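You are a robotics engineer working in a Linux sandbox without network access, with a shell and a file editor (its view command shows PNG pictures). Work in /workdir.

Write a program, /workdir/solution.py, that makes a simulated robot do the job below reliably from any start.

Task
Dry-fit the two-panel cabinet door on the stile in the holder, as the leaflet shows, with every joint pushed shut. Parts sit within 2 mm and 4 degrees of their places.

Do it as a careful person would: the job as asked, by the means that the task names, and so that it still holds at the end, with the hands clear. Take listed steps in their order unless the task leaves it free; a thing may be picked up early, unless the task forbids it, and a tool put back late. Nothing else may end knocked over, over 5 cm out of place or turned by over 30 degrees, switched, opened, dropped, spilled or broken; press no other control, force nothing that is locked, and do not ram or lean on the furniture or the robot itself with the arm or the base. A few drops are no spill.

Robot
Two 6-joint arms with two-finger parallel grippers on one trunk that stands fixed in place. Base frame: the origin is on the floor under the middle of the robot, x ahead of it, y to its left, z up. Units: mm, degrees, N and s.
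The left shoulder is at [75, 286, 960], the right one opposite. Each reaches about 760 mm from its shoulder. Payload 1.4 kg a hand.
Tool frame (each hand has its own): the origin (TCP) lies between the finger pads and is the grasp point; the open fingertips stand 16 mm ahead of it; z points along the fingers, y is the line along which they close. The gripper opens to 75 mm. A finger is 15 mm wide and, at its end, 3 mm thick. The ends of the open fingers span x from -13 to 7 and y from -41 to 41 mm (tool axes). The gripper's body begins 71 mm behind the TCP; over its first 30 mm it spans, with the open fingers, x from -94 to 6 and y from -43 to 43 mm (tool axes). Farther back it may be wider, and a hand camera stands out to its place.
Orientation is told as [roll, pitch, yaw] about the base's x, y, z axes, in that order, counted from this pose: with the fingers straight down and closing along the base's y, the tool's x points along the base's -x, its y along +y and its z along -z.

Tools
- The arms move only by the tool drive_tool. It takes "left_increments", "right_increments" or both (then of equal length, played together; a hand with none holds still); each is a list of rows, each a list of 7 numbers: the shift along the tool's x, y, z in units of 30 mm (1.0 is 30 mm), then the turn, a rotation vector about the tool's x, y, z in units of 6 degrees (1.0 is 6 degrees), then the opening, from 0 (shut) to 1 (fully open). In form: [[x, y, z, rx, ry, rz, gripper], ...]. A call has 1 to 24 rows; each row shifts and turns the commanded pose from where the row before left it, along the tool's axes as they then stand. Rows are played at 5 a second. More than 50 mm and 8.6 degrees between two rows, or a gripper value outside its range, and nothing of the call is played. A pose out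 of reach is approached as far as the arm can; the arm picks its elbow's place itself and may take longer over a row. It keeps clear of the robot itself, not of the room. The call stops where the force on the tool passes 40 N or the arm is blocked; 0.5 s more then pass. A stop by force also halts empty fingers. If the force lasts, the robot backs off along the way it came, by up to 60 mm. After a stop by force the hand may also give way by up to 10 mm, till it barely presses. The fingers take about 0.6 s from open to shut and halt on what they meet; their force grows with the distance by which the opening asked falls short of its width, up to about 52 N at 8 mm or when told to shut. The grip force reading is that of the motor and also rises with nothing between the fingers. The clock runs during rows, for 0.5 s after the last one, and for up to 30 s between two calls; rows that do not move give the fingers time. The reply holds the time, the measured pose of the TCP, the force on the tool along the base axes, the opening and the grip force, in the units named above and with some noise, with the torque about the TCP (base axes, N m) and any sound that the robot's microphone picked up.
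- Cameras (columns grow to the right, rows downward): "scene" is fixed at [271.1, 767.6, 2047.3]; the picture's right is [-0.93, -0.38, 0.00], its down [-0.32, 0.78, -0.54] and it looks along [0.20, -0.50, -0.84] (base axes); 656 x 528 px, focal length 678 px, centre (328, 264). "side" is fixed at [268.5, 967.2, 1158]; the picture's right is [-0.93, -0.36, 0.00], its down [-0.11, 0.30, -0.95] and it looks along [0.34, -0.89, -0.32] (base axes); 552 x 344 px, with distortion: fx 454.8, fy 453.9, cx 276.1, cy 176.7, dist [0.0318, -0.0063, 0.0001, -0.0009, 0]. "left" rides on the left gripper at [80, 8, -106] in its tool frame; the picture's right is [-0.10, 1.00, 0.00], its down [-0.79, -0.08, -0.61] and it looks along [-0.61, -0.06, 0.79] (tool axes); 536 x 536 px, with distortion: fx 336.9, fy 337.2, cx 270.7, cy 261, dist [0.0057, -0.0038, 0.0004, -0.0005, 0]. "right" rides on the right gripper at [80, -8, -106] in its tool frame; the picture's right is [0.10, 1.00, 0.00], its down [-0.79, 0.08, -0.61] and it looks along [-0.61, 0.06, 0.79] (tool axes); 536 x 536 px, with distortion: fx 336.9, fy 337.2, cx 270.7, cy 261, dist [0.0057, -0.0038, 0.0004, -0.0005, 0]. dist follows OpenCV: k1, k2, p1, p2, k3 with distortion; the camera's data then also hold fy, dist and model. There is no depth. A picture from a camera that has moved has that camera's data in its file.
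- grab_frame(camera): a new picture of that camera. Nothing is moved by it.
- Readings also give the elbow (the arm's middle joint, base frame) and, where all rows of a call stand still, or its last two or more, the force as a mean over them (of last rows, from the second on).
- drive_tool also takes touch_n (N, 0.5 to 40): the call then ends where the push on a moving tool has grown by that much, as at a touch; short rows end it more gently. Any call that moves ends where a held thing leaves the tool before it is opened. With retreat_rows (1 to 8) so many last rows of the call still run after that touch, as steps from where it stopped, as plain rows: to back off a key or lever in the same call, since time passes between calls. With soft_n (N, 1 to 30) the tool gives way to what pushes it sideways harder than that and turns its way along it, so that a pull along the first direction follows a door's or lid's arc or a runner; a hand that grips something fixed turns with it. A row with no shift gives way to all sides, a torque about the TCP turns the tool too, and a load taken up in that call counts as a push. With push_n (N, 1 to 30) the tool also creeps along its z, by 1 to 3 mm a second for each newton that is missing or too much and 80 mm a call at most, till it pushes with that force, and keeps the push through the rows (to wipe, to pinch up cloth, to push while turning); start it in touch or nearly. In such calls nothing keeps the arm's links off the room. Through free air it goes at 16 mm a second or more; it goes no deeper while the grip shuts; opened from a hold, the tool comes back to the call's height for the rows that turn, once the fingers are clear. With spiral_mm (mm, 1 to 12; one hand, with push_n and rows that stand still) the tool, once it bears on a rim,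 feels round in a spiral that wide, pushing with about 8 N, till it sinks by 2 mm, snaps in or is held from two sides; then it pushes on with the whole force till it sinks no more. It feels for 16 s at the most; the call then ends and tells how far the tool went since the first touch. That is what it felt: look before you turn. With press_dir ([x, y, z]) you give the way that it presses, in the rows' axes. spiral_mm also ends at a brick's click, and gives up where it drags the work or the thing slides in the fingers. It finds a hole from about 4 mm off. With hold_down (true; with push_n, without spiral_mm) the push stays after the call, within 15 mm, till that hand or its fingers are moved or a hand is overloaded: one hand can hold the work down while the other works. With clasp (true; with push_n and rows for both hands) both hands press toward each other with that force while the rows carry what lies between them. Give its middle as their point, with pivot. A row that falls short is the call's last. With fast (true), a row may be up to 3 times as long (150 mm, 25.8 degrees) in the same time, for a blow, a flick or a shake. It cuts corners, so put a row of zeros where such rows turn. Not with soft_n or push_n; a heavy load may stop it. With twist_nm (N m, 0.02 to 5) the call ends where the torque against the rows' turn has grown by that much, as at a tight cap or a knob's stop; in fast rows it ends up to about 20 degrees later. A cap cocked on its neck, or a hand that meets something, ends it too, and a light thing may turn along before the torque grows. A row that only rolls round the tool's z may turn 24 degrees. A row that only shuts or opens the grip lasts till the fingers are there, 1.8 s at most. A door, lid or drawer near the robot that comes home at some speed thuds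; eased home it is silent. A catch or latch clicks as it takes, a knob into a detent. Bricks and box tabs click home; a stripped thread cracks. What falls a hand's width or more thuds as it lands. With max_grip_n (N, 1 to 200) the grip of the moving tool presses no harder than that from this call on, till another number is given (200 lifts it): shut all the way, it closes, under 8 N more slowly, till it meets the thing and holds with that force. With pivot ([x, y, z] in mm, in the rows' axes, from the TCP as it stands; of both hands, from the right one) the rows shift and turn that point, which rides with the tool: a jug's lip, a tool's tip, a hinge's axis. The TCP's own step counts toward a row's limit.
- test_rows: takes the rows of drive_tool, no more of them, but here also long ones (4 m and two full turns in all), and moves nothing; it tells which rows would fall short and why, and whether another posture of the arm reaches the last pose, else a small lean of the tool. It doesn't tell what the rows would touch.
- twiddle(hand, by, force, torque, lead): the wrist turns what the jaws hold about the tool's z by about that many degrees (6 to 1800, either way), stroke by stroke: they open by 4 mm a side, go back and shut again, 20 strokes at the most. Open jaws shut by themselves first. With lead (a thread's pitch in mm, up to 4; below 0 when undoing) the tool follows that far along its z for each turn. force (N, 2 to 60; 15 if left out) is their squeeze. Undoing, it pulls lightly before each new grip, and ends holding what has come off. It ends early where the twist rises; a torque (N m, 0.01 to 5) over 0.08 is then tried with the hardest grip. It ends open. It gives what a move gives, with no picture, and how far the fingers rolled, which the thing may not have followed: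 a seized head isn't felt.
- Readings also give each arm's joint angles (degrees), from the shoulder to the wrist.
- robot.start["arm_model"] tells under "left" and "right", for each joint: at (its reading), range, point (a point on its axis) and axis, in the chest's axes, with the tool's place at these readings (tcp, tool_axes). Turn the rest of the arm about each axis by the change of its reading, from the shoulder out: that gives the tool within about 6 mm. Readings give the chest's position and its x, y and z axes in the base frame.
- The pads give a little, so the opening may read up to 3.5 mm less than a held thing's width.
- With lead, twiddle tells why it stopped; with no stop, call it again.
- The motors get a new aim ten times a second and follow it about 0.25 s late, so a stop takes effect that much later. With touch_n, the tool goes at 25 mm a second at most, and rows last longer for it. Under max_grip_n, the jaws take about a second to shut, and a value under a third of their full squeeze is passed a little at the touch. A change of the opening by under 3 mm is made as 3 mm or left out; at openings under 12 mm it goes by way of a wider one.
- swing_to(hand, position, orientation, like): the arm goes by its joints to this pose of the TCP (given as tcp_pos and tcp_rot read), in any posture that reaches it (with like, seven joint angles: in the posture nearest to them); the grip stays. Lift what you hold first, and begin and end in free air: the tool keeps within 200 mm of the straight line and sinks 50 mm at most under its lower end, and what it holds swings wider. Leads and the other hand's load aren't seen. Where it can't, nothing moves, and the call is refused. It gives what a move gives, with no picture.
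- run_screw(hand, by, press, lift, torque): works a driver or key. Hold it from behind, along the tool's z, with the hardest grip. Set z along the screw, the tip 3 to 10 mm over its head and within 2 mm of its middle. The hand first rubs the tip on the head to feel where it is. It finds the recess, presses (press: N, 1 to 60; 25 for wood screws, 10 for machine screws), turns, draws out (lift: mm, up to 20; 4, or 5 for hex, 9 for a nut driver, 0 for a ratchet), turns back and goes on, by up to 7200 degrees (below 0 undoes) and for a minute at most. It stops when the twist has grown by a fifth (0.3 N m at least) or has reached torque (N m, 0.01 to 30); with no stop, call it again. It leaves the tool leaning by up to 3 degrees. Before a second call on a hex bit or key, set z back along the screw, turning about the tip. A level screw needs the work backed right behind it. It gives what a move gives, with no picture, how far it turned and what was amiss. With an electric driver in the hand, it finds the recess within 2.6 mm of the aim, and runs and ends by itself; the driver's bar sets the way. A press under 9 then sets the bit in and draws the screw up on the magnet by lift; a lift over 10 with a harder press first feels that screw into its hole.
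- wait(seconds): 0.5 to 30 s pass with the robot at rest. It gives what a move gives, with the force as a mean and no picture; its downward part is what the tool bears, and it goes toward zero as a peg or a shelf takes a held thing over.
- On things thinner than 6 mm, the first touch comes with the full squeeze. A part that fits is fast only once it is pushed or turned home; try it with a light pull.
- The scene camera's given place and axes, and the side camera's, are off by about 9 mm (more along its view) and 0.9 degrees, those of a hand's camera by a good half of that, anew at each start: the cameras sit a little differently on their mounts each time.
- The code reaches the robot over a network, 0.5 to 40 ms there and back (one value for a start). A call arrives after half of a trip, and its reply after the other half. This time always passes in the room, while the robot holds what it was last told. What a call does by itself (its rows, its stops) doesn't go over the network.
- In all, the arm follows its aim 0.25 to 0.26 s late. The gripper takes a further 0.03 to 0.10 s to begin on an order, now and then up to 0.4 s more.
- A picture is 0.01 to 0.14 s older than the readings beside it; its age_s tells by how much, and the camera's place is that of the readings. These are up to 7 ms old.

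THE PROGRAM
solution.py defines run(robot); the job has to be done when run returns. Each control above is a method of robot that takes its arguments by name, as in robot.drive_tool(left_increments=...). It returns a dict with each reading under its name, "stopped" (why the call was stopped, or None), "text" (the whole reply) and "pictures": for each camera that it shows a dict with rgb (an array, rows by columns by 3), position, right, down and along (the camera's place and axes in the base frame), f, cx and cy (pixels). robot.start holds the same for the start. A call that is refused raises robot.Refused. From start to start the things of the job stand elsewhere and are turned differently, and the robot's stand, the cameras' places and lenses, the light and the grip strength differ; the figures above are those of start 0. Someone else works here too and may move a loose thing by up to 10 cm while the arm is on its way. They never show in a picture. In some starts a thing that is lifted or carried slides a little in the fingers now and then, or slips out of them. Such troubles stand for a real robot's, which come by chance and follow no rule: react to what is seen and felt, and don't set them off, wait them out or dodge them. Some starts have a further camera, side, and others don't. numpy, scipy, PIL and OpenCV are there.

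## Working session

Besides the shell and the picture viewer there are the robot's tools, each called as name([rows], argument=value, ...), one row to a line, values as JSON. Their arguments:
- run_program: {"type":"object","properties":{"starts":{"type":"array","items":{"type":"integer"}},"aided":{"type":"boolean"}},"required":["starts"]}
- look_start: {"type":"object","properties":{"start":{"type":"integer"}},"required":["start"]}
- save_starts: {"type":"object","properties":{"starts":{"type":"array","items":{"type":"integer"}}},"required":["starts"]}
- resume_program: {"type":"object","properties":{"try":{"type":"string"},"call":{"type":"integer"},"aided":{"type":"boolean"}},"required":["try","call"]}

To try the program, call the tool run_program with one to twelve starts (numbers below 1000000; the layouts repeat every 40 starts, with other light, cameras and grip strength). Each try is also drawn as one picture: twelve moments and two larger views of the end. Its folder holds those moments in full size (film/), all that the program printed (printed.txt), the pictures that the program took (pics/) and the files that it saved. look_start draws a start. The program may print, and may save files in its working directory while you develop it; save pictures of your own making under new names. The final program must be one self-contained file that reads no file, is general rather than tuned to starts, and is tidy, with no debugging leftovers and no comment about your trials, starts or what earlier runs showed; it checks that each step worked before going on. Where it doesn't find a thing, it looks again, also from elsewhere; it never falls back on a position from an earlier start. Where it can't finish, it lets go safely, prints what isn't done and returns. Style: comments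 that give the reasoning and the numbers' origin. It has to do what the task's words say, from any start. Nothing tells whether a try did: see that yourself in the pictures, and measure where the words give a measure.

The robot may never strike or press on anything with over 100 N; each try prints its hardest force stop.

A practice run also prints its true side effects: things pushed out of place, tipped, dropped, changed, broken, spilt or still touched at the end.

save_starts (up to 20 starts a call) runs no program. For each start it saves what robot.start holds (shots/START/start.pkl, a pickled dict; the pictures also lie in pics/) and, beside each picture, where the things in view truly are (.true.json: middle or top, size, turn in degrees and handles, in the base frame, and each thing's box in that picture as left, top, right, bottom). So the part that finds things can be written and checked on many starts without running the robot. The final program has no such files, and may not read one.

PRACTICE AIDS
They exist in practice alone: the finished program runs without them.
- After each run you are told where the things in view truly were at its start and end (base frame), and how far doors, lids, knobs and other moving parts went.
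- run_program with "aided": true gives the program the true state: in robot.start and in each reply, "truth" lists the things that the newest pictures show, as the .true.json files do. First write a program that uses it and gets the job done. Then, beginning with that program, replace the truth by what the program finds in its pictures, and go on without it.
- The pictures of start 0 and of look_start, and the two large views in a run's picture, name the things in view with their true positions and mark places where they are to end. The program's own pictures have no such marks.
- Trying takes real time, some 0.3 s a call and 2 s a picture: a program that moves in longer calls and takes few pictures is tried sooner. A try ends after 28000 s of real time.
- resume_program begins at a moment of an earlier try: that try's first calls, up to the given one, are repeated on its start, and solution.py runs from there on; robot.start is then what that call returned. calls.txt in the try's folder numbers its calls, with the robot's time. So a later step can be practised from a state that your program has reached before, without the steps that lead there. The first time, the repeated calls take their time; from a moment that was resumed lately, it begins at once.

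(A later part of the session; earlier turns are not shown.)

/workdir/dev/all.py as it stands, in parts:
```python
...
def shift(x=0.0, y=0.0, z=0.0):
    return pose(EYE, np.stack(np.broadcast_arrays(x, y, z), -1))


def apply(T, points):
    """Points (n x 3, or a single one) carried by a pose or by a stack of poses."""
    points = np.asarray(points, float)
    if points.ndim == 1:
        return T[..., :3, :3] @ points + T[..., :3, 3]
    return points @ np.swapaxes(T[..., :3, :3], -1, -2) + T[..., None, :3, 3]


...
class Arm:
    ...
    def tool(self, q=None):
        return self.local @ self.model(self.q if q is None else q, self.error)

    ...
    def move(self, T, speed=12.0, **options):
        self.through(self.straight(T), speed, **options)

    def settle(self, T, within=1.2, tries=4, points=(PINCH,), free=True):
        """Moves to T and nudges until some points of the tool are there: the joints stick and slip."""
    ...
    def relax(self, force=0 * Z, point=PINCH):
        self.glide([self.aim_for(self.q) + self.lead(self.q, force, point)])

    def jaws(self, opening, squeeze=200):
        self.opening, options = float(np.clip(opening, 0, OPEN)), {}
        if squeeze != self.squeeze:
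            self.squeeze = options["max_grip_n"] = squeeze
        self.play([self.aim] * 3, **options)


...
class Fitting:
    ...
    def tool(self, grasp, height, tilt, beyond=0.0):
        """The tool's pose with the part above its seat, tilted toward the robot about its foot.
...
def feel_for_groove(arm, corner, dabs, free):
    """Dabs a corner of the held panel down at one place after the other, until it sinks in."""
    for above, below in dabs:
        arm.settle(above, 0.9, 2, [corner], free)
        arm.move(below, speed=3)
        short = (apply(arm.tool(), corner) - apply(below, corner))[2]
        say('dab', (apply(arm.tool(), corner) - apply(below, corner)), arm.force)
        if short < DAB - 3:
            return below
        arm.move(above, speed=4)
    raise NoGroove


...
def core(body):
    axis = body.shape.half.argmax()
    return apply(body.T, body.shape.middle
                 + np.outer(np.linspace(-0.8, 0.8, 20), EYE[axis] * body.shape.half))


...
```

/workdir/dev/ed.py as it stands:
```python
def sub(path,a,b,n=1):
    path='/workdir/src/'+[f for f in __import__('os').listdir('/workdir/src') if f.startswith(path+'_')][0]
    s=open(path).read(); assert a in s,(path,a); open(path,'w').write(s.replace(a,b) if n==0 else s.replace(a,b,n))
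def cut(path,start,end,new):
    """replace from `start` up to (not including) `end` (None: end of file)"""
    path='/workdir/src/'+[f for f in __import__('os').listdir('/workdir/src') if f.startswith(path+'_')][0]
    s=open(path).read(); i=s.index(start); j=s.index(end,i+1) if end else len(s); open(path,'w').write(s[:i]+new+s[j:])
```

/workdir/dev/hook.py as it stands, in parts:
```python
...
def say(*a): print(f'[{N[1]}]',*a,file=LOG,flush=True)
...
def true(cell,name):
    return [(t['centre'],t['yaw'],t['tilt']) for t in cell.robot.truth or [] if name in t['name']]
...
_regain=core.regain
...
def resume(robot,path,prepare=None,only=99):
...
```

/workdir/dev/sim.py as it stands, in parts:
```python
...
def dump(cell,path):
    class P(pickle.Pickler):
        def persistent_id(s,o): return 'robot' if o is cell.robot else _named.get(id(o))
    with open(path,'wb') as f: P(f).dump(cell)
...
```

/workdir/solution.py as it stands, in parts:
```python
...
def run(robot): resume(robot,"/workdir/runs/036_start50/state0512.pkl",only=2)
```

```bash
cd /workdir && PYTHONPATH=dev python3 - <<'E'
from ed import *
sub('j','''        arm.move(below, speed=3)
        short = (apply(arm.tool(), corner) - apply(below, corner))[2]
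        say('dab', (apply(arm.tool(), corner) - apply(below, corner)), arm.force)
        if short < DAB - 3:
            return below
''','''        for force in (0, 1.2):          # on its bevel it needs a little push
            arm.move(below, speed=3, force=-force * Z, point=corner)
            sunk = DAB + (apply(below, corner) - apply(arm.tool(), corner))[2]
            say('dab', force, (apply(arm.tool(), corner) - apply(below, corner)), arm.force)
            if not 1.2 < sunk < 4.5:
                break
        if sunk > 3:
            return below
''')
sub('j','''        arm.settle(above, 0.9, 2, [corner], free)
''','''        arm.settle(above, 0.9, 3, [corner], free)
        say('above', (apply(arm.tool(), corner) - apply(above, corner)))
''')
E
sed -i 's/printf .import sys/printf '"'"'import os; os.environ["OMP_NUM_THREADS"]="1"\\nimport sys/' rs; ./rs 036_start77 state0074 1; cat solution.py
```

```text
import os; os.environ["OMP_NUM_THREADS"]="1"
import sys
sys.path.insert(0,"/workdir/dev")
from hook import resume
def run(robot): resume(robot,"/workdir/runs/036_start77/state0074.pkl",only=1)
```

resume_program(try="036_start77", call=74, aided=true)

```text
start 77: the program ran to its end; ended at 3299 s after 970 calls; force stops 0; side effects: none; picture: runs/040_start77/film.png
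truly, at the start (base frame, mm): door stile middle [462.0, 46.0, 750.0], turned -90.0 degrees; narrow rail middle [504.0, 326.0, 750.0], turned -83.0 degrees; wide rail middle [583.0, 428.0, 750.0], turned -81.0 degrees; narrow rail middle [573.0, 542.0, 750.0], turned -113.0 degrees; beech tenon middle [485.0, -201.0, 765.0], turned -113.0 degrees; beech tenon middle [460.0, -262.0, 765.0], turned -113.0 degrees; beech tenon middle [531.0, -220.0, 765.0], turned -113.0 degrees; beech tenon middle [506.0, -281.0, 765.0], turned -113.0 degrees; beech tenon middle [578.0, -240.0, 765.0], turned -113.0 degrees; beech tenon middle [552.0, -300.0, 765.0], turned -113.0 degrees; door panel middle [665.0, -288.0, 818.0], turned -70.0 degrees; door panel middle [718.0, -269.0, 818.0], turned -70.0 degrees; door stile middle [558.0, 81.0, 762.0], turned 85.0 degrees; tenon block middle [519.0, -251.0, 749.0], turned -113.0 degrees
truly, at the end (base frame, mm): door stile middle [462.0, 46.0, 750.0], turned -90.0 degrees; narrow rail middle [504.0, 326.0, 750.0], turned -83.0 degrees; wide rail middle [583.0, 428.0, 750.0], turned -81.0 degrees; narrow rail middle [573.0, 542.0, 750.0], turned -113.0 degrees; beech tenon middle [485.0, -201.0, 765.0], turned -113.0 degrees; beech tenon middle [460.0, -262.0, 765.0], turned -113.0 degrees; beech tenon middle [531.0, -220.0, 765.0], turned -113.0 degrees; beech tenon middle [506.0, -281.0, 765.0], turned -113.0 degrees; beech tenon middle [578.0, -240.0, 765.0], turned -113.0 degrees; beech tenon middle [552.0, -300.0, 765.0], turned -113.0 degrees; door panel middle [665.0, -288.0, 818.0], turned -70.0 degrees; door panel middle [718.0, -269.0, 818.0], turned -70.0 degrees; door stile middle [637.0, 89.0, 792.0], turned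 90.0 degrees
setback: the stile is gone from its seat
setback: not found: stile
setback: not found: stile
setback: not found: stile
setback: not found: stile
setback: not found: rail, stile
setback: not found: stile
setback: not found: stile
setback: not found: stile
setback: not found: stile
EXC
calls 970
```

```bash
cd /workdir; ./ev 77 | grep -v "still\|groove" | head -50; ./rs 036_start46 state0070 1
```

```text
[2] ===== lower stile
[4] plan 3.0 left [7. -0. 20.1 -0. -150. -0.] 0.0 (15, 24)
[15] plan 2.6 left [6.6 0.1 19.4 0.1 -151. 0.1] 0.0 (15, 24)
[38] wedge [2. 15. 6.5] [-0.6 5.5 27.5 -0.6 5.5 27.8] [1.6 -0.1 -0.1] 19.6
[39] wedge [3 15 0] [0.6 -0.1 25.8 0.6 -2.4 25.6] [5.4 0.3 -1.] 19.6
[41] entered [0.5 1.6 27.5 0.5 0.6 28.] [5.4 0.3 -1.] []
[44] stood up 15 31.047811698446907 [-1.9 4.2 0.8 -1. 0.1 -0.4]
[48] followed [-43.1 -53.4 -53.3 -68.3 -62.4] [1. -2. 31.9 0.8 -1.4 19.5]
[48] SETBACK the stile is gone from its seat
[54] ===== lower stile
[74] look L017 ['left'] False sup 0.00/0 cam 0.0/0.0 0.0s
[77] look L019 ['left'] False sup 0.00/0 cam 0.0/0.0 0.0s
[126] SETBACK not found: stile
[130] ===== lower stile
[168] look L060 ['left'] False sup 0.00/0 cam 0.0/0.0 0.0s
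[170] look L062 ['left'] False sup 0.00/0 cam 0.0/0.0 0.0s
[190] look L072 ['right'] False sup 0.00/0 cam 0.0/0.0 0.0s
[195] look L074 ['left'] False sup 0.46/69 cam 0.0/0.0 0.0s
[200] look L076 ['right'] False sup 0.93/2 cam 0.0/0.0 0.0s
[204] look L078 ['left'] False sup 0.00/0 cam 0.0/0.0 0.0s
[206] look L080 ['left'] False sup 0.00/0 cam 0.0/0.0 0.0s
[211] look L082 ['right'] False sup 0.00/0 cam 0.0/0.0 0.0s
[238] look L092 ['left'] False sup 0.00/0 cam 0.0/0.0 0.0s
[240] look L094 ['left'] False sup 0.00/0 cam 0.0/0.0 0.0s
[243] look L096 ['left'] False sup 0.00/0 cam 0.0/0.0 0.0s
[245] SETBACK not found: stile
[247] ===== lower stile
[264] look L105 ['right'] False sup 1.00/6 cam 0.0/0.0 0.0s
[267] look L107 ['right'] False sup 0.00/0 cam 0.0/0.0 0.0s
[277] look L111 ['right'] False sup 0.00/0 cam 0.0/0.0 0.0s
[289] look L117 ['right'] False sup 0.76/7 cam 0.0/0.0 0.0s
[298] look L123 ['left'] False sup 0.00/0 cam 0.0/0.0 0.0s
[324] look L135 ['left'] False sup 0.00/0 cam 0.0/0.0 0.0s
[327] look L137 ['left'] False sup 0.00/0 cam 0.0/0.0 0.0s
[344] SETBACK not found: stile
[348] ===== lower stile
[365] look L152 ['right'] False sup 1.00/4 cam 0.0/0.0 0.0s
[367] look L154 ['right'] False sup 0.00/0 cam 0.0/0.0 0.0s
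[372] look L156 ['left'] False sup 0.46/68 cam 0.0/0.0 0.0s
[389] look L164 ['right'] False sup 0.75/7 cam 0.0/0.0 0.0s
[398] look L170 ['left'] False sup 0.00/0 cam 0.0/0.0 0.0s
[421] look L180 ['left'] False sup 0.00/0 cam 0.0/0.0 0.0s
[424] look L182 ['left'] False sup 0.00/0 cam 0.0/0.0 0.0s
[457] SETBACK not found: stile
[460] ===== lower stile
[479] look L207 ['right'] False sup 1.00/2 cam 0.0/0.0 0.0s
[484] look L209 ['left'] False sup 0.43/83 cam 0.0/0.0 0.0s
[489] look L211 ['right'] False sup 0.00/0 cam 0.0/0.0 0.0s
[510] look L223 ['left'] False sup 0.00/0 cam 0.0/0.0 0.0s
[530] look L233 ['right'] False sup 0.00/0 cam 0.0/0.0 0.0s
```

resume_program(try="036_start46", call=70, aided=true)

```text
start 46: the program ran to its end; ended at 575 s after 230 calls; force stops 0; side effects: none; picture: runs/041_start46/film.png
truly, at the start (base frame, mm): door stile middle [440.0, 58.0, 750.0], turned -93.0 degrees; narrow rail middle [480.0, 320.0, 750.0], turned -78.0 degrees; wide rail middle [510.0, 423.0, 750.0], turned -84.0 degrees; narrow rail middle [502.0, 500.0, 750.0], turned -94.0 degrees; beech tenon middle [431.0, -222.0, 765.0], turned -85.0 degrees; beech tenon middle [437.0, -288.0, 765.0], turned -85.0 degrees; beech tenon middle [481.0, -218.0, 765.0], turned -85.0 degrees; beech tenon middle [487.0, -284.0, 765.0], turned -85.0 degrees; beech tenon middle [531.0, -214.0, 765.0], turned -85.0 degrees; beech tenon middle [537.0, -280.0, 765.0], turned -85.0 degrees; door panel middle [661.0, -270.0, 818.0], turned -90.0 degrees; door panel middle [717.0, -270.0, 818.0], turned -90.0 degrees; door stile middle [719.0, 164.0, 762.0], turned 88.0 degrees; tenon block middle [484.0, -251.0, 749.0], turned -85.0 degrees
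truly, at the end (base frame, mm): door stile middle [440.0, 58.0, 750.0], turned -93.0 degrees; narrow rail middle [480.0, 320.0, 750.0], turned -78.0 degrees; wide rail middle [510.0, 423.0, 750.0], turned -84.0 degrees; narrow rail middle [502.0, 500.0, 750.0], turned -94.0 degrees; beech tenon middle [431.0, -222.0, 765.0], turned -85.0 degrees; beech tenon middle [437.0, -288.0, 765.0], turned -85.0 degrees; beech tenon middle [481.0, -218.0, 765.0], turned -85.0 degrees; beech tenon middle [487.0, -284.0, 765.0], turned -85.0 degrees; beech tenon middle [531.0, -214.0, 765.0], turned -85.0 degrees; beech tenon middle [537.0, -280.0, 765.0], turned -85.0 degrees; door panel middle [661.0, -270.0, 818.0], turned -90.0 degrees; door panel middle [717.0, -270.0, 818.0], turned -90.0 degrees; door stile middle [634.0, 91.0, 792.0], turned 90.0 degrees
setback: the stile is gone from its seat
setback: the jaws did not close on the stile
setback: the jaws did not close on the stile
setback: the jaws did not close on the stile
setback: the jaws did not close on the stile
setback: the jaws did not close on the stile
setback: the jaws did not close on the stile
setback: the jaws did not close on the stile
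setback: the jaws did not close on the stile
setback: the jaws did not close on the stile
EXC
calls 230
```

```bash
cd /workdir; ./ev 46 | grep -v "still\|groove" | head -50
```

```text
[2] ===== lower stile
[4] plan 7.0 left [25. 0. 20.1 0. 150. 0.] 40.0 (19, 24)
[17] plan 3.5 left [26. -0.1 25.2 -0.3 150.5 0.] 0.0 (19, 24)
[52] wedge [2. 19. 6.5] [-0.6 2.7 26.7 -0.6 3.4 26.4] [-5.9 1.7 -1.5] 19.6
[53] wedge [3 19 0] [1. -2.6 24.5 1. -2.8 25.1] [6.3 -1.3 -0.6] 19.6
[55] entered [-0.5 0.8 27. -0.5 1.5 27.4] [6.3 -1.3 -0.6] []
[58] stood up 25 31.578520975546986 [-0.2 -3.3 -1.4 0.7 0.1 -0.3]
[62] followed [-46.5 -7.8 -8.7 -46.6 -86.9] [-0.1 0.1 4.5 -0.1 0.2 5.]
[62] SETBACK the stile is gone from its seat
[68] ===== lower stile
[72] look L012 ['left'] False sup 0.46/422 cam 0.0/0.0 0.1s
[74] plan 5.2 right [67.8 7.8 -0. 84.9 -35.2 -35.2] 20.0 None
[85] SETBACK the jaws did not close on the stile
[92] ===== lower stile
[93] plan 5.4 right [67.8 7.8 -0. 84.9 -35.2 -35.2] 20.0 None
[107] SETBACK the jaws did not close on the stile
[113] ===== lower stile
[114] plan 5.0 right [67.8 7.8 -0. 84.9 -35.2 -35.2] 20.0 None
[123] SETBACK the jaws did not close on the stile
[129] ===== lower stile
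[130] plan 5.4 right [67.8 7.8 -0. 84.9 -35.2 -35.2] 20.0 None
[139] SETBACK the jaws did not close on the stile
[146] ===== lower stile
[147] plan 5.6 right [67.8 7.8 -0. 84.9 -35.2 -35.2] 20.0 None
[157] SETBACK the jaws did not close on the stile
[163] ===== lower stile
[164] plan 5.9 right [67.8 7.8 -0. 84.9 -35.2 -35.2] 20.0 None
[172] SETBACK the jaws did not close on the stile
[179] ===== lower stile
[180] plan 5.5 right [67.8 7.8 -0. 84.9 -35.2 -35.2] 20.0 None
[189] SETBACK the jaws did not close on the stile
[195] ===== lower stile
[196] plan 5.5 right [67.8 7.8 -0. 84.9 -35.2 -35.2] 20.0 None
[207] SETBACK the jaws did not close on the stile
[213] ===== lower stile
[214] plan 5.3 right [67.8 7.8 -0. 84.9 -35.2 -35.2] 20.0 None
[224] SETBACK the jaws did not close on the stile
[230] Traceback (most recent call last):
 File "/workdir/dev/hook.py", line 77, in resume
 for seat in todo: persist(cell,functools.partial(complete,cell,seat))
 ~~~~~~~^^^^^^^^^^^^^^^^^^^^^^^^^^^^^^^^^^^^^^^^^^^^
 File "/workdir/dev/all.py", line 3003, in persist
 return step()
 File "/workdir/dev/hook.py", line 63, in complete
 dump(cell,f'state{N[1]:04d}.pkl'); _complete(cell,seat)
 ~~~~~~~~~^^^^^^^^^^^
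 File "/workdir/dev/all.py", line 3015, in complete
 fill(cell, seat)
 ~~~~^^^^^^^^^^^^
 File "/workdir/dev/all.py", line 2969, in fill
```

```bash
cd /workdir && cat >> dev/hook.py <<'E'
class Enough(Exception): pass
LIMIT=[99,0]
def regain(cell):
    dump(cell,f'setback{N[1]:04d}.pkl'); LIMIT[1]+=1
    if LIMIT[1]>=LIMIT[0]: raise Enough()
    _regain(cell)
core.regain=regain
E
cat > rs <<'E'
#!/bin/bash
# rs RUN STATEFILE ONLY [SETBACKS] : a stub that resumes
printf 'import os; os.environ["OMP_NUM_THREADS"]="1"\nimport sys\nsys.path.insert(0,"/workdir/dev")\nimport hook\nhook.LIMIT[0]=%s\ndef run(robot): hook.resume(robot,"/workdir/runs/%s/%s.pkl",only=%s)\n' ${4:-2} $1 $2 ${3:-99} > /workdir/solution.py
E
W=200 ./trc 46 | awk -F'[][]' '$2>=48 && $2<=62' | cut -c1-160; ./mo 46 9 10 -s 0.8
```

```text
[50] look L009 ['left', 'right'] True sup 0.82/992 | stile 0.80/537 [-0.1 0. 0.1 0.1 -0. 0.1] cam 1.0/0.1 1.3s
[50] line 4 [-3.2 0.8 -3.6 -2.9 0.8 -4.7]
[52] wedge [2. 19. 6.5] [-0.6 2.7 26.7 -0.6 3.4 26.4] [-5.9 1.7 -1.5] 19.6
[53] wedge [3 19 0] [1. -2.6 24.5 1. -2.8 25.1] [6.3 -1.3 -0.6] 19.6
[55] look L010 ['left', 'right'] True sup 0.82/935 | stile 0.81/493 [0.2 0.1 -0.3 -0. -0. 0.3] cam 3.4/0.5 1.2s
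[55] entered [-0.5 0.8 27. -0.5 1.5 27.4] [6.3 -1.3 -0.6] []
[58] stood up 25 31.578520975546986 [-0.2 -3.3 -1.4 0.7 0.1 -0.3]
[62] look L011 ['left', 'right'] True sup 0.62/614 cam 1.0/0.4 0.1s
[62] followed [-46.5 -7.8 -8.7 -46.6 -86.9] [-0.1 0.1 4.5 -0.1 0.2 5.]
[62] SETBACK the stile is gone from its seat
```

View /workdir/dev/m.png

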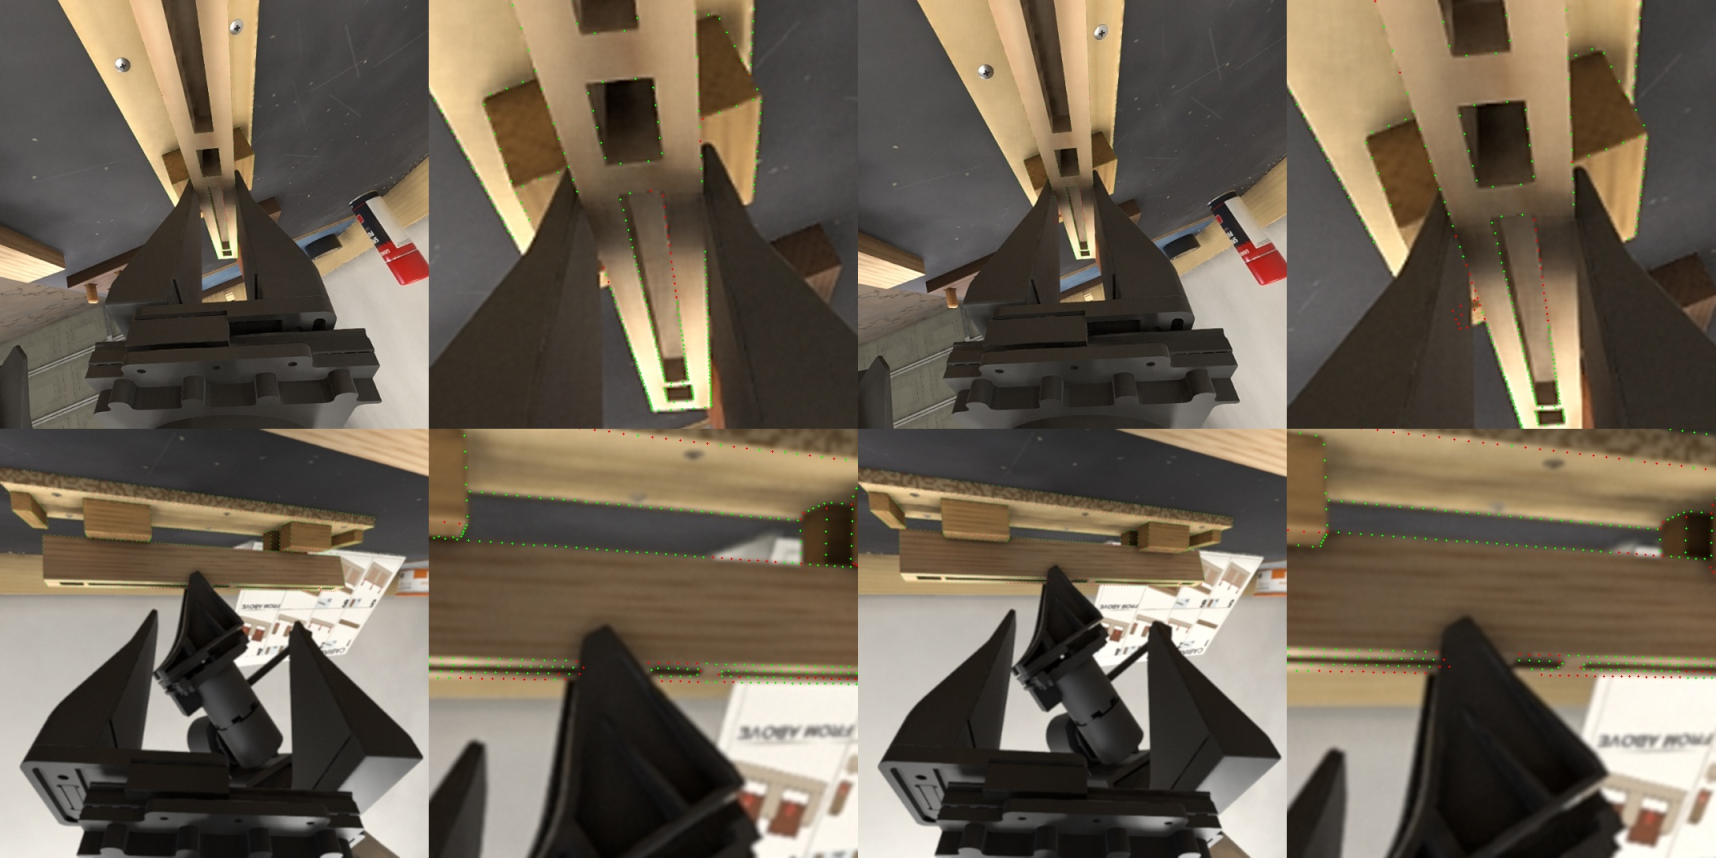

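```bash
cd /workdir && cat > dev/ex5.py <<'E'
from hook import *
import hook
def peek(cell,tag):
    cell.robot.grab_frame(camera='scene'); say('PEEK',tag,[t for t in true(cell,'stile') if t[0][0]>600])
def go5(robot,path,wide=75):
    box={}
    def release(arm,way):
        cell=box['cell']; part=arm.held; peek(cell,'held'); t0=arm.tool()
        def where(): return (arm.tool()-t0)[:3,3]
        arm.relax(); peek(cell,'relaxed %s'%where()); arm.held=None
        for o in (24,28,35): arm.jaws(o); peek(cell,'open %d %s'%(o,where()))
        arm.jaws(wide); peek(cell,'wide')
        for k in range(3):
            arm.move(arm.tool()@shift(z=-12)); peek(cell,'back %s'%where())
    core.release=release
    hook.LIMIT[0]=1
    resume(robot,path,prepare=lambda cell: box.update(cell=cell),only=1)
E
printf 'import os; os.environ["OMP_NUM_THREADS"]="1"\nimport sys\nsys.path.insert(0,"/workdir/dev")\nimport ex5\ndef run(robot): ex5.go5(robot,"/workdir/runs/036_start46/state0070.pkl")\n' > solution.py
```

```text
(no output)
```

resume_program(try="036_start46", call=70, aided=true)

```text
start 46: the program ran to its end; ended at 224 s after 49 calls; force stops 1, the hardest at 40 N; side effects: dr stile0 is still touched; picture: runs/042_start46/film.png
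truly, at the start (base frame, mm): door stile middle [440.0, 58.0, 750.0], turned -93.0 degrees; narrow rail middle [480.0, 320.0, 750.0], turned -78.0 degrees; wide rail middle [510.0, 423.0, 750.0], turned -84.0 degrees; narrow rail middle [502.0, 500.0, 750.0], turned -94.0 degrees; beech tenon middle [431.0, -222.0, 765.0], turned -85.0 degrees; beech tenon middle [437.0, -288.0, 765.0], turned -85.0 degrees; beech tenon middle [481.0, -218.0, 765.0], turned -85.0 degrees; beech tenon middle [487.0, -284.0, 765.0], turned -85.0 degrees; beech tenon middle [531.0, -214.0, 765.0], turned -85.0 degrees; beech tenon middle [537.0, -280.0, 765.0], turned -85.0 degrees; door panel middle [661.0, -270.0, 818.0], turned -90.0 degrees; door panel middle [717.0, -270.0, 818.0], turned -90.0 degrees; door stile middle [719.0, 164.0, 762.0], turned 88.0 degrees; tenon block middle [484.0, -251.0, 749.0], turned -85.0 degrees
truly, at the end (base frame, mm): door stile middle [440.0, 58.0, 750.0], turned -93.0 degrees; narrow rail middle [480.0, 320.0, 750.0], turned -78.0 degrees; wide rail middle [510.0, 423.0, 750.0], turned -84.0 degrees; narrow rail middle [502.0, 500.0, 750.0], turned -94.0 degrees; beech tenon middle [431.0, -222.0, 765.0], turned -85.0 degrees; beech tenon middle [437.0, -288.0, 765.0], turned -85.0 degrees; beech tenon middle [481.0, -218.0, 765.0], turned -85.0 degrees; beech tenon middle [531.0, -214.0, 765.0], turned -85.0 degrees; beech tenon middle [537.0, -280.0, 765.0], turned -85.0 degrees; door panel middle [661.0, -270.0, 818.0], turned -90.0 degrees; door panel middle [717.0, -270.0, 818.0], turned -90.0 degrees; door stile middle [641.0, 92.0, 800.0], turned 90.0 degrees; tenon block middle [484.0, -251.0, 749.0], turned -85.0 degrees;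 panel stand middle [692.0, -270.0, 753.0], turned -90.0 degrees; leaflet middle [878.0, 401.0, 873.0], turned -95.0 degrees
setback: the left arm was stopped: stopped in row 2 (left hand): the force on the tool passed its limit at 40 N (the readings are from after the stop); the commanded pose is now the measured one
EXC
calls 49
```

```bash
cd /workdir; ./ev 46 | grep -v "still\|groove" | head -30
```

```text
[2] ===== lower stile
[4] plan 7.0 left [25. 0. 20.1 0. 150. 0.] 40.0 (19, 24)
[14] plan 3.5 left [25.7 -0. 33. -0.7 150.6 -0.2] 0.0 (19, 24)
[49] drive_tool ['stopped in row 2 (left hand): the force on the tool passed its limit at 40 N (the readings are from after the stop); the commanded pose is now the measu
[49] SETBACK the left arm was stopped: stopped in row 2 (left hand): the force on the tool passed its limit at 40 N (the readings are from after the stop); the commanded 
[49] it_part(cell, plan, part)
 File "/workdir/dev/all.py", line 2330, in fit_part
 line_up(cell, arm, way, offset)
 ~~~~~~~^^^^^^^^^^^^^^^^^^^^^^^^
 File "/workdir/dev/all.py", line 2116, in line_up
 arm.settle(goal, 0.8, points=ends)
 ~~~~~~~~~~^^^^^^^^^^^^^^^^^^^^^^^^
 File "/workdir/dev/all.py", line 947, in settle
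 self.glide([inverse(self.side, forward(self.side, self.aim) @ nudge)[0]])
 ~~~~~~~~~~^^^^^^^^^^^^^^^^^^^^^^^^^^^^^^^^^^^^^^^^^^^^^^^^^^^^^^^^^^^^^^^
 File "/workdir/dev/all.py", line 871, in glide
 self.play(np.vstack([rows] + [rows[-1]] * rest))
 ~~~~~~~~~^^^^^^^^^^^^^^^^^^^^^^^^^^^^^^^^^^^^^^^
 File "/workdir/dev/all.py", line 841, in play
 raise Setback(f"the {self.name} arm was stopped: {reply['stopped']}")
core.Setback: the left arm was stopped: stopped in row 2 (left hand): the force on the tool passed its limit at 40 N (the readings are from after the stop); the commanded

During handling of the above exception, another exception occurred:

Traceback (most recent call last):
 File "/workdir/dev/hook.py", line 77, in resume
 for seat in todo: persist(cell,functools.partial(complete,cell,seat))
 ~~~~~~~^^^^^^^^^^^^^^^^^^^^^^^^^^^^^^^^^^^^^^^^^^^^
 File "/workdir/dev/all.py", line 3007, in persist
 regain(cell)
```

```bash
cd /workdir && ls && wc -l src/* && cat dev/stub.py && cat dev/hook.py && cat solution.py
```

```text
dev
ev
mo
pics
rs
runs
shots
solution.py
src
start0
trc
     8 src/0_header.txt
    99 src/a_geometry.py
   181 src/b_shapes.py
   248 src/c_vision.py
   159 src/d_hand.py
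   289 src/e_arm.py
   203 src/f_parts.py
   387 src/g_cell.py
   203 src/h_plan.py
   298 src/i_skills.py
   432 src/j_fitting.py
   415 src/k_finding.py
   139 src/l_job.py
  3061 total
import os; os.environ['OMP_NUM_THREADS']='1'
import sys; sys.path.insert(0,'/workdir/dev')
from hook import go
def run(robot): go(robot)
"""development logging: overlays of every look, trace of every call"""
from sim import *
import core
LOG=open('trace.txt','w'); N=[0,0]
def say(*a): print(f'[{N[1]}]',*a,file=LOG,flush=True)
core.say=say
_look=Cell.look
def look(self,arms,freedoms=(),reach=12,views=None,least=SOFT,widths=(1,)):
    t=time.time(); before={b:b.T for b in self.bodies}
    fit=_look(self,arms,freedoms,reach,views,least,widths); N[0]+=1; freedoms=fit.freedoms[:len(freedoms)]
    ims=[]; at=0
    for v in fit.views:
        im=cv2.resize(v.rgb[:,:,::-1],None,fx=3,fy=3,interpolation=cv2.INTER_CUBIC); c=[]
        for e in fit.edges:
            if e.view is not v: continue
            for u,m,w in zip(e.uv,fit.matched[at:],e.weight): cv2.circle(im,(int((u[0]+.5)*3),int((u[1]+.5)*3)),1,(0,255,0) if m>.45*w else (0,0,255),-1)
            at+=len(e.uv)
            if freedoms and e.body is freedoms[0].members[0] and len(e.uv): c=e.uv
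        ims.append(cv2.resize(im,None,fx=1/3,fy=1/3,interpolation=cv2.INTER_AREA))
        x,y=np.clip((np.mean(c,0) if len(c) else v.centre)*3-268,0,np.array(im.shape[1::-1])-536).astype(int); ims.append(im[y:y+536,x:x+536])
    mosaic(ims,2,f'L{N[0]:03d}.jpg')
    say(f'look L{N[0]:03d}',[a.name for a in arms],fit.found,'sup %.2f/%d'%fit.support(),*['| %s %.2f/%d'%(f.members[0].name,*fit.support(f.members))+' '+str(f.spread@f.x) for f in freedoms],'cam %.1f/%.1f'%tuple(np.max([norm((f.spread@f.x).reshape(2,3)) for f in fit.freedoms[len(freedoms):]],0)),'%.1fs'%(time.time()-t))
    return fit
Cell.look=look
class Spy:
    def __init__(s,robot): s.r=robot; s.start=robot.start; s.Refused=robot.Refused; s.truth=None; s.last={}; s.seen={}
    def __getattr__(s,n):
        def f(**k):
            r=getattr(s.r,n)(**k); N[1]+=1
            if n=='grab_frame' and k['camera'] in ('scene','side'):
                if k['camera'] not in s.last: pickle.dump(r['pictures'][k['camera']],open(k['camera']+'.pkl','wb'))
                s.last.update(r['pictures'])
            if r.get('truth'):
                s.truth=r['truth']
                for t in s.truth:
                    if t['name'] in ('tenon block','panel stand'):
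                        p=np.r_[t['centre'],t['yaw']]; o=s.seen.setdefault(t['name'],p)
                        if norm(p-o)>2.5: say('MOVED',t['name'],p-o); s.seen[t['name']]=p
            extra=[l for l in r['text'].split('\n') if l and not l.startswith(('clock','left_','right_','chest','left joints','right joints','stops so far'))] if n!='grab_frame' else ''
            if extra: say(n,extra)
            return r
        return f
def true(cell,name):
    return [(t['centre'],t['yaw'],t['tilt']) for t in cell.robot.truth or [] if name in t['name']]
def show(views,bodies,scene):
    N[0]+=1; mosaic([draw(v,bodies,scene,2,col=(0,0,255)) for v in views],1,f'L{N[0]:03d}.jpg'); say(f'show L{N[0]:03d}')
core.show=show
_survey=core.survey
def survey(cell):
    try: _survey(cell)
    finally:
        if cell.robot.last.get('scene') and cell.scene is not None:
            v=View(cell.robot.last['scene']); v.T=cell.scene; show([v],cell.bodies,cell.bodies)
core.survey=survey
_drive=core.drive_home
def drive_home(cell,seat):
    r=_drive(cell,seat)
    say('true',r,[t for t in true(cell,seat.part.name) if norm(np.array(t[0])-seat.T[:3,3])<45])
    return r
core.drive_home=drive_home
_complete=core.complete
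def complete(cell,seat):
    dump(cell,f'state{N[1]:04d}.pkl'); _complete(cell,seat)
core.complete=complete
_regain=core.regain
def regain(cell):
    dump(cell,f'setback{N[1]:04d}.pkl'); _regain(cell)
core.regain=regain
core.true=true
def resume(robot,path,prepare=None,only=99):
    import traceback
    robot=Spy(robot); cell=undump(path,robot)
    for a in cell.arms: a.read(robot.start); a.anchor()
    try:
        todo=cell.open_seats()[:only]
        if prepare: prepare(cell)
        for seat in todo: persist(cell,functools.partial(complete,cell,seat))
        if only==99: persist(cell,functools.partial(finish,cell))
    except Exception: say(traceback.format_exc()[-1500:]); print('EXC')
    print('calls',N[1])
def go(robot):
    import traceback
    core.print=lambda *a: (say('PRINT',*a), print(*a) if 'setback' not in a[0] else 0)
    t=time.time()
    try: core.run(Spy(robot))
    except Exception: say(traceback.format_exc()[-1500:]); print('EXC')
    print('calls',N[1],'%.0fs'%(time.time()-t))
LAG=open('lag.txt','w')
def log_lag(arm,q,travel): print(arm.name,N[1],'miss',np.round(q-arm.q,2).tolist(),'lag',np.round(arm.aim-arm.q,2).tolist(),'mm %.1f'%norm((arm.tool(q)-arm.tool())[:3,3]),file=LAG,flush=True)
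core.log_lag=log_lag
def log_lag(arm,q,travel,kind='move'):
    load=arm.lead(q, Z * arm.held.kind.weight, inv(arm.grasp)[:3, 3]) if arm.held else np.zeros(6)
    print(json.dumps([arm.name,N[1],kind]+[np.round(v,3).tolist() for v in (q,travel,arm.aim,arm.q,load)]),file=LAG,flush=True)
core.log_lag=log_lag
def stand_test(robot):
    import traceback, types
    robot=Spy(robot); cell=Cell(robot)
    core.print=lambda *a: say('PRINT',*a)
    def one():
        for count in range(4):
            if not (cell.left.held or cell.right.held):
                survey(cell)
                part=min([b for b in cell.bodies if b.shape is PANEL and b.carrier],key=lambda p:min(pick_cost(cell,p),9)+p.T[0,3]/200)
                say('pick cost',pick_cost(cell,part),true(cell,'stand'))
                if pick_cost(cell,part)>.3+.2*count:
                    dump(cell,f'state{N[1]:04d}.pkl'); bring_round(cell,part.carrier); continue
                o=min([(*pick_options(cell,a,part),a) for a in cell.arms],key=lambda o:o[0].min()); i=o[0].argmin()
                take(cell,types.SimpleNamespace(arm=o[2],grasp=part.kind.grasps[i],lean=0),part)
            return put_down(cell,cell.left if cell.left.held else cell.right)
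    try:
        for arm in cell.arms: arm.anchor()
        persist(cell,functools.partial(find_holder,cell),3); cell.missing+=kit()
        for k in range(2): say('===== panel',k); persist(cell,one,3)
        say('===== back'); dump(cell,f'state{N[1]:04d}.pkl'); persist(cell,functools.partial(put_back,cell),3)
        say('end',true(cell,'stand'))
    except Exception: say(traceback.format_exc()[-1500:]); print('EXC')
    print('calls',N[1])
class Enough(Exception): pass
LIMIT=[99,0]
def regain(cell):
    dump(cell,f'setback{N[1]:04d}.pkl'); LIMIT[1]+=1
    if LIMIT[1]>=LIMIT[0]: raise Enough()
    _regain(cell)
core.regain=regain
import os; os.environ["OMP_NUM_THREADS"]="1"
import sys
sys.path.insert(0,"/workdir/dev")
import ex5
def run(robot): ex5.go5(robot,"/workdir/runs/036_start46/state0070.pkl")
```

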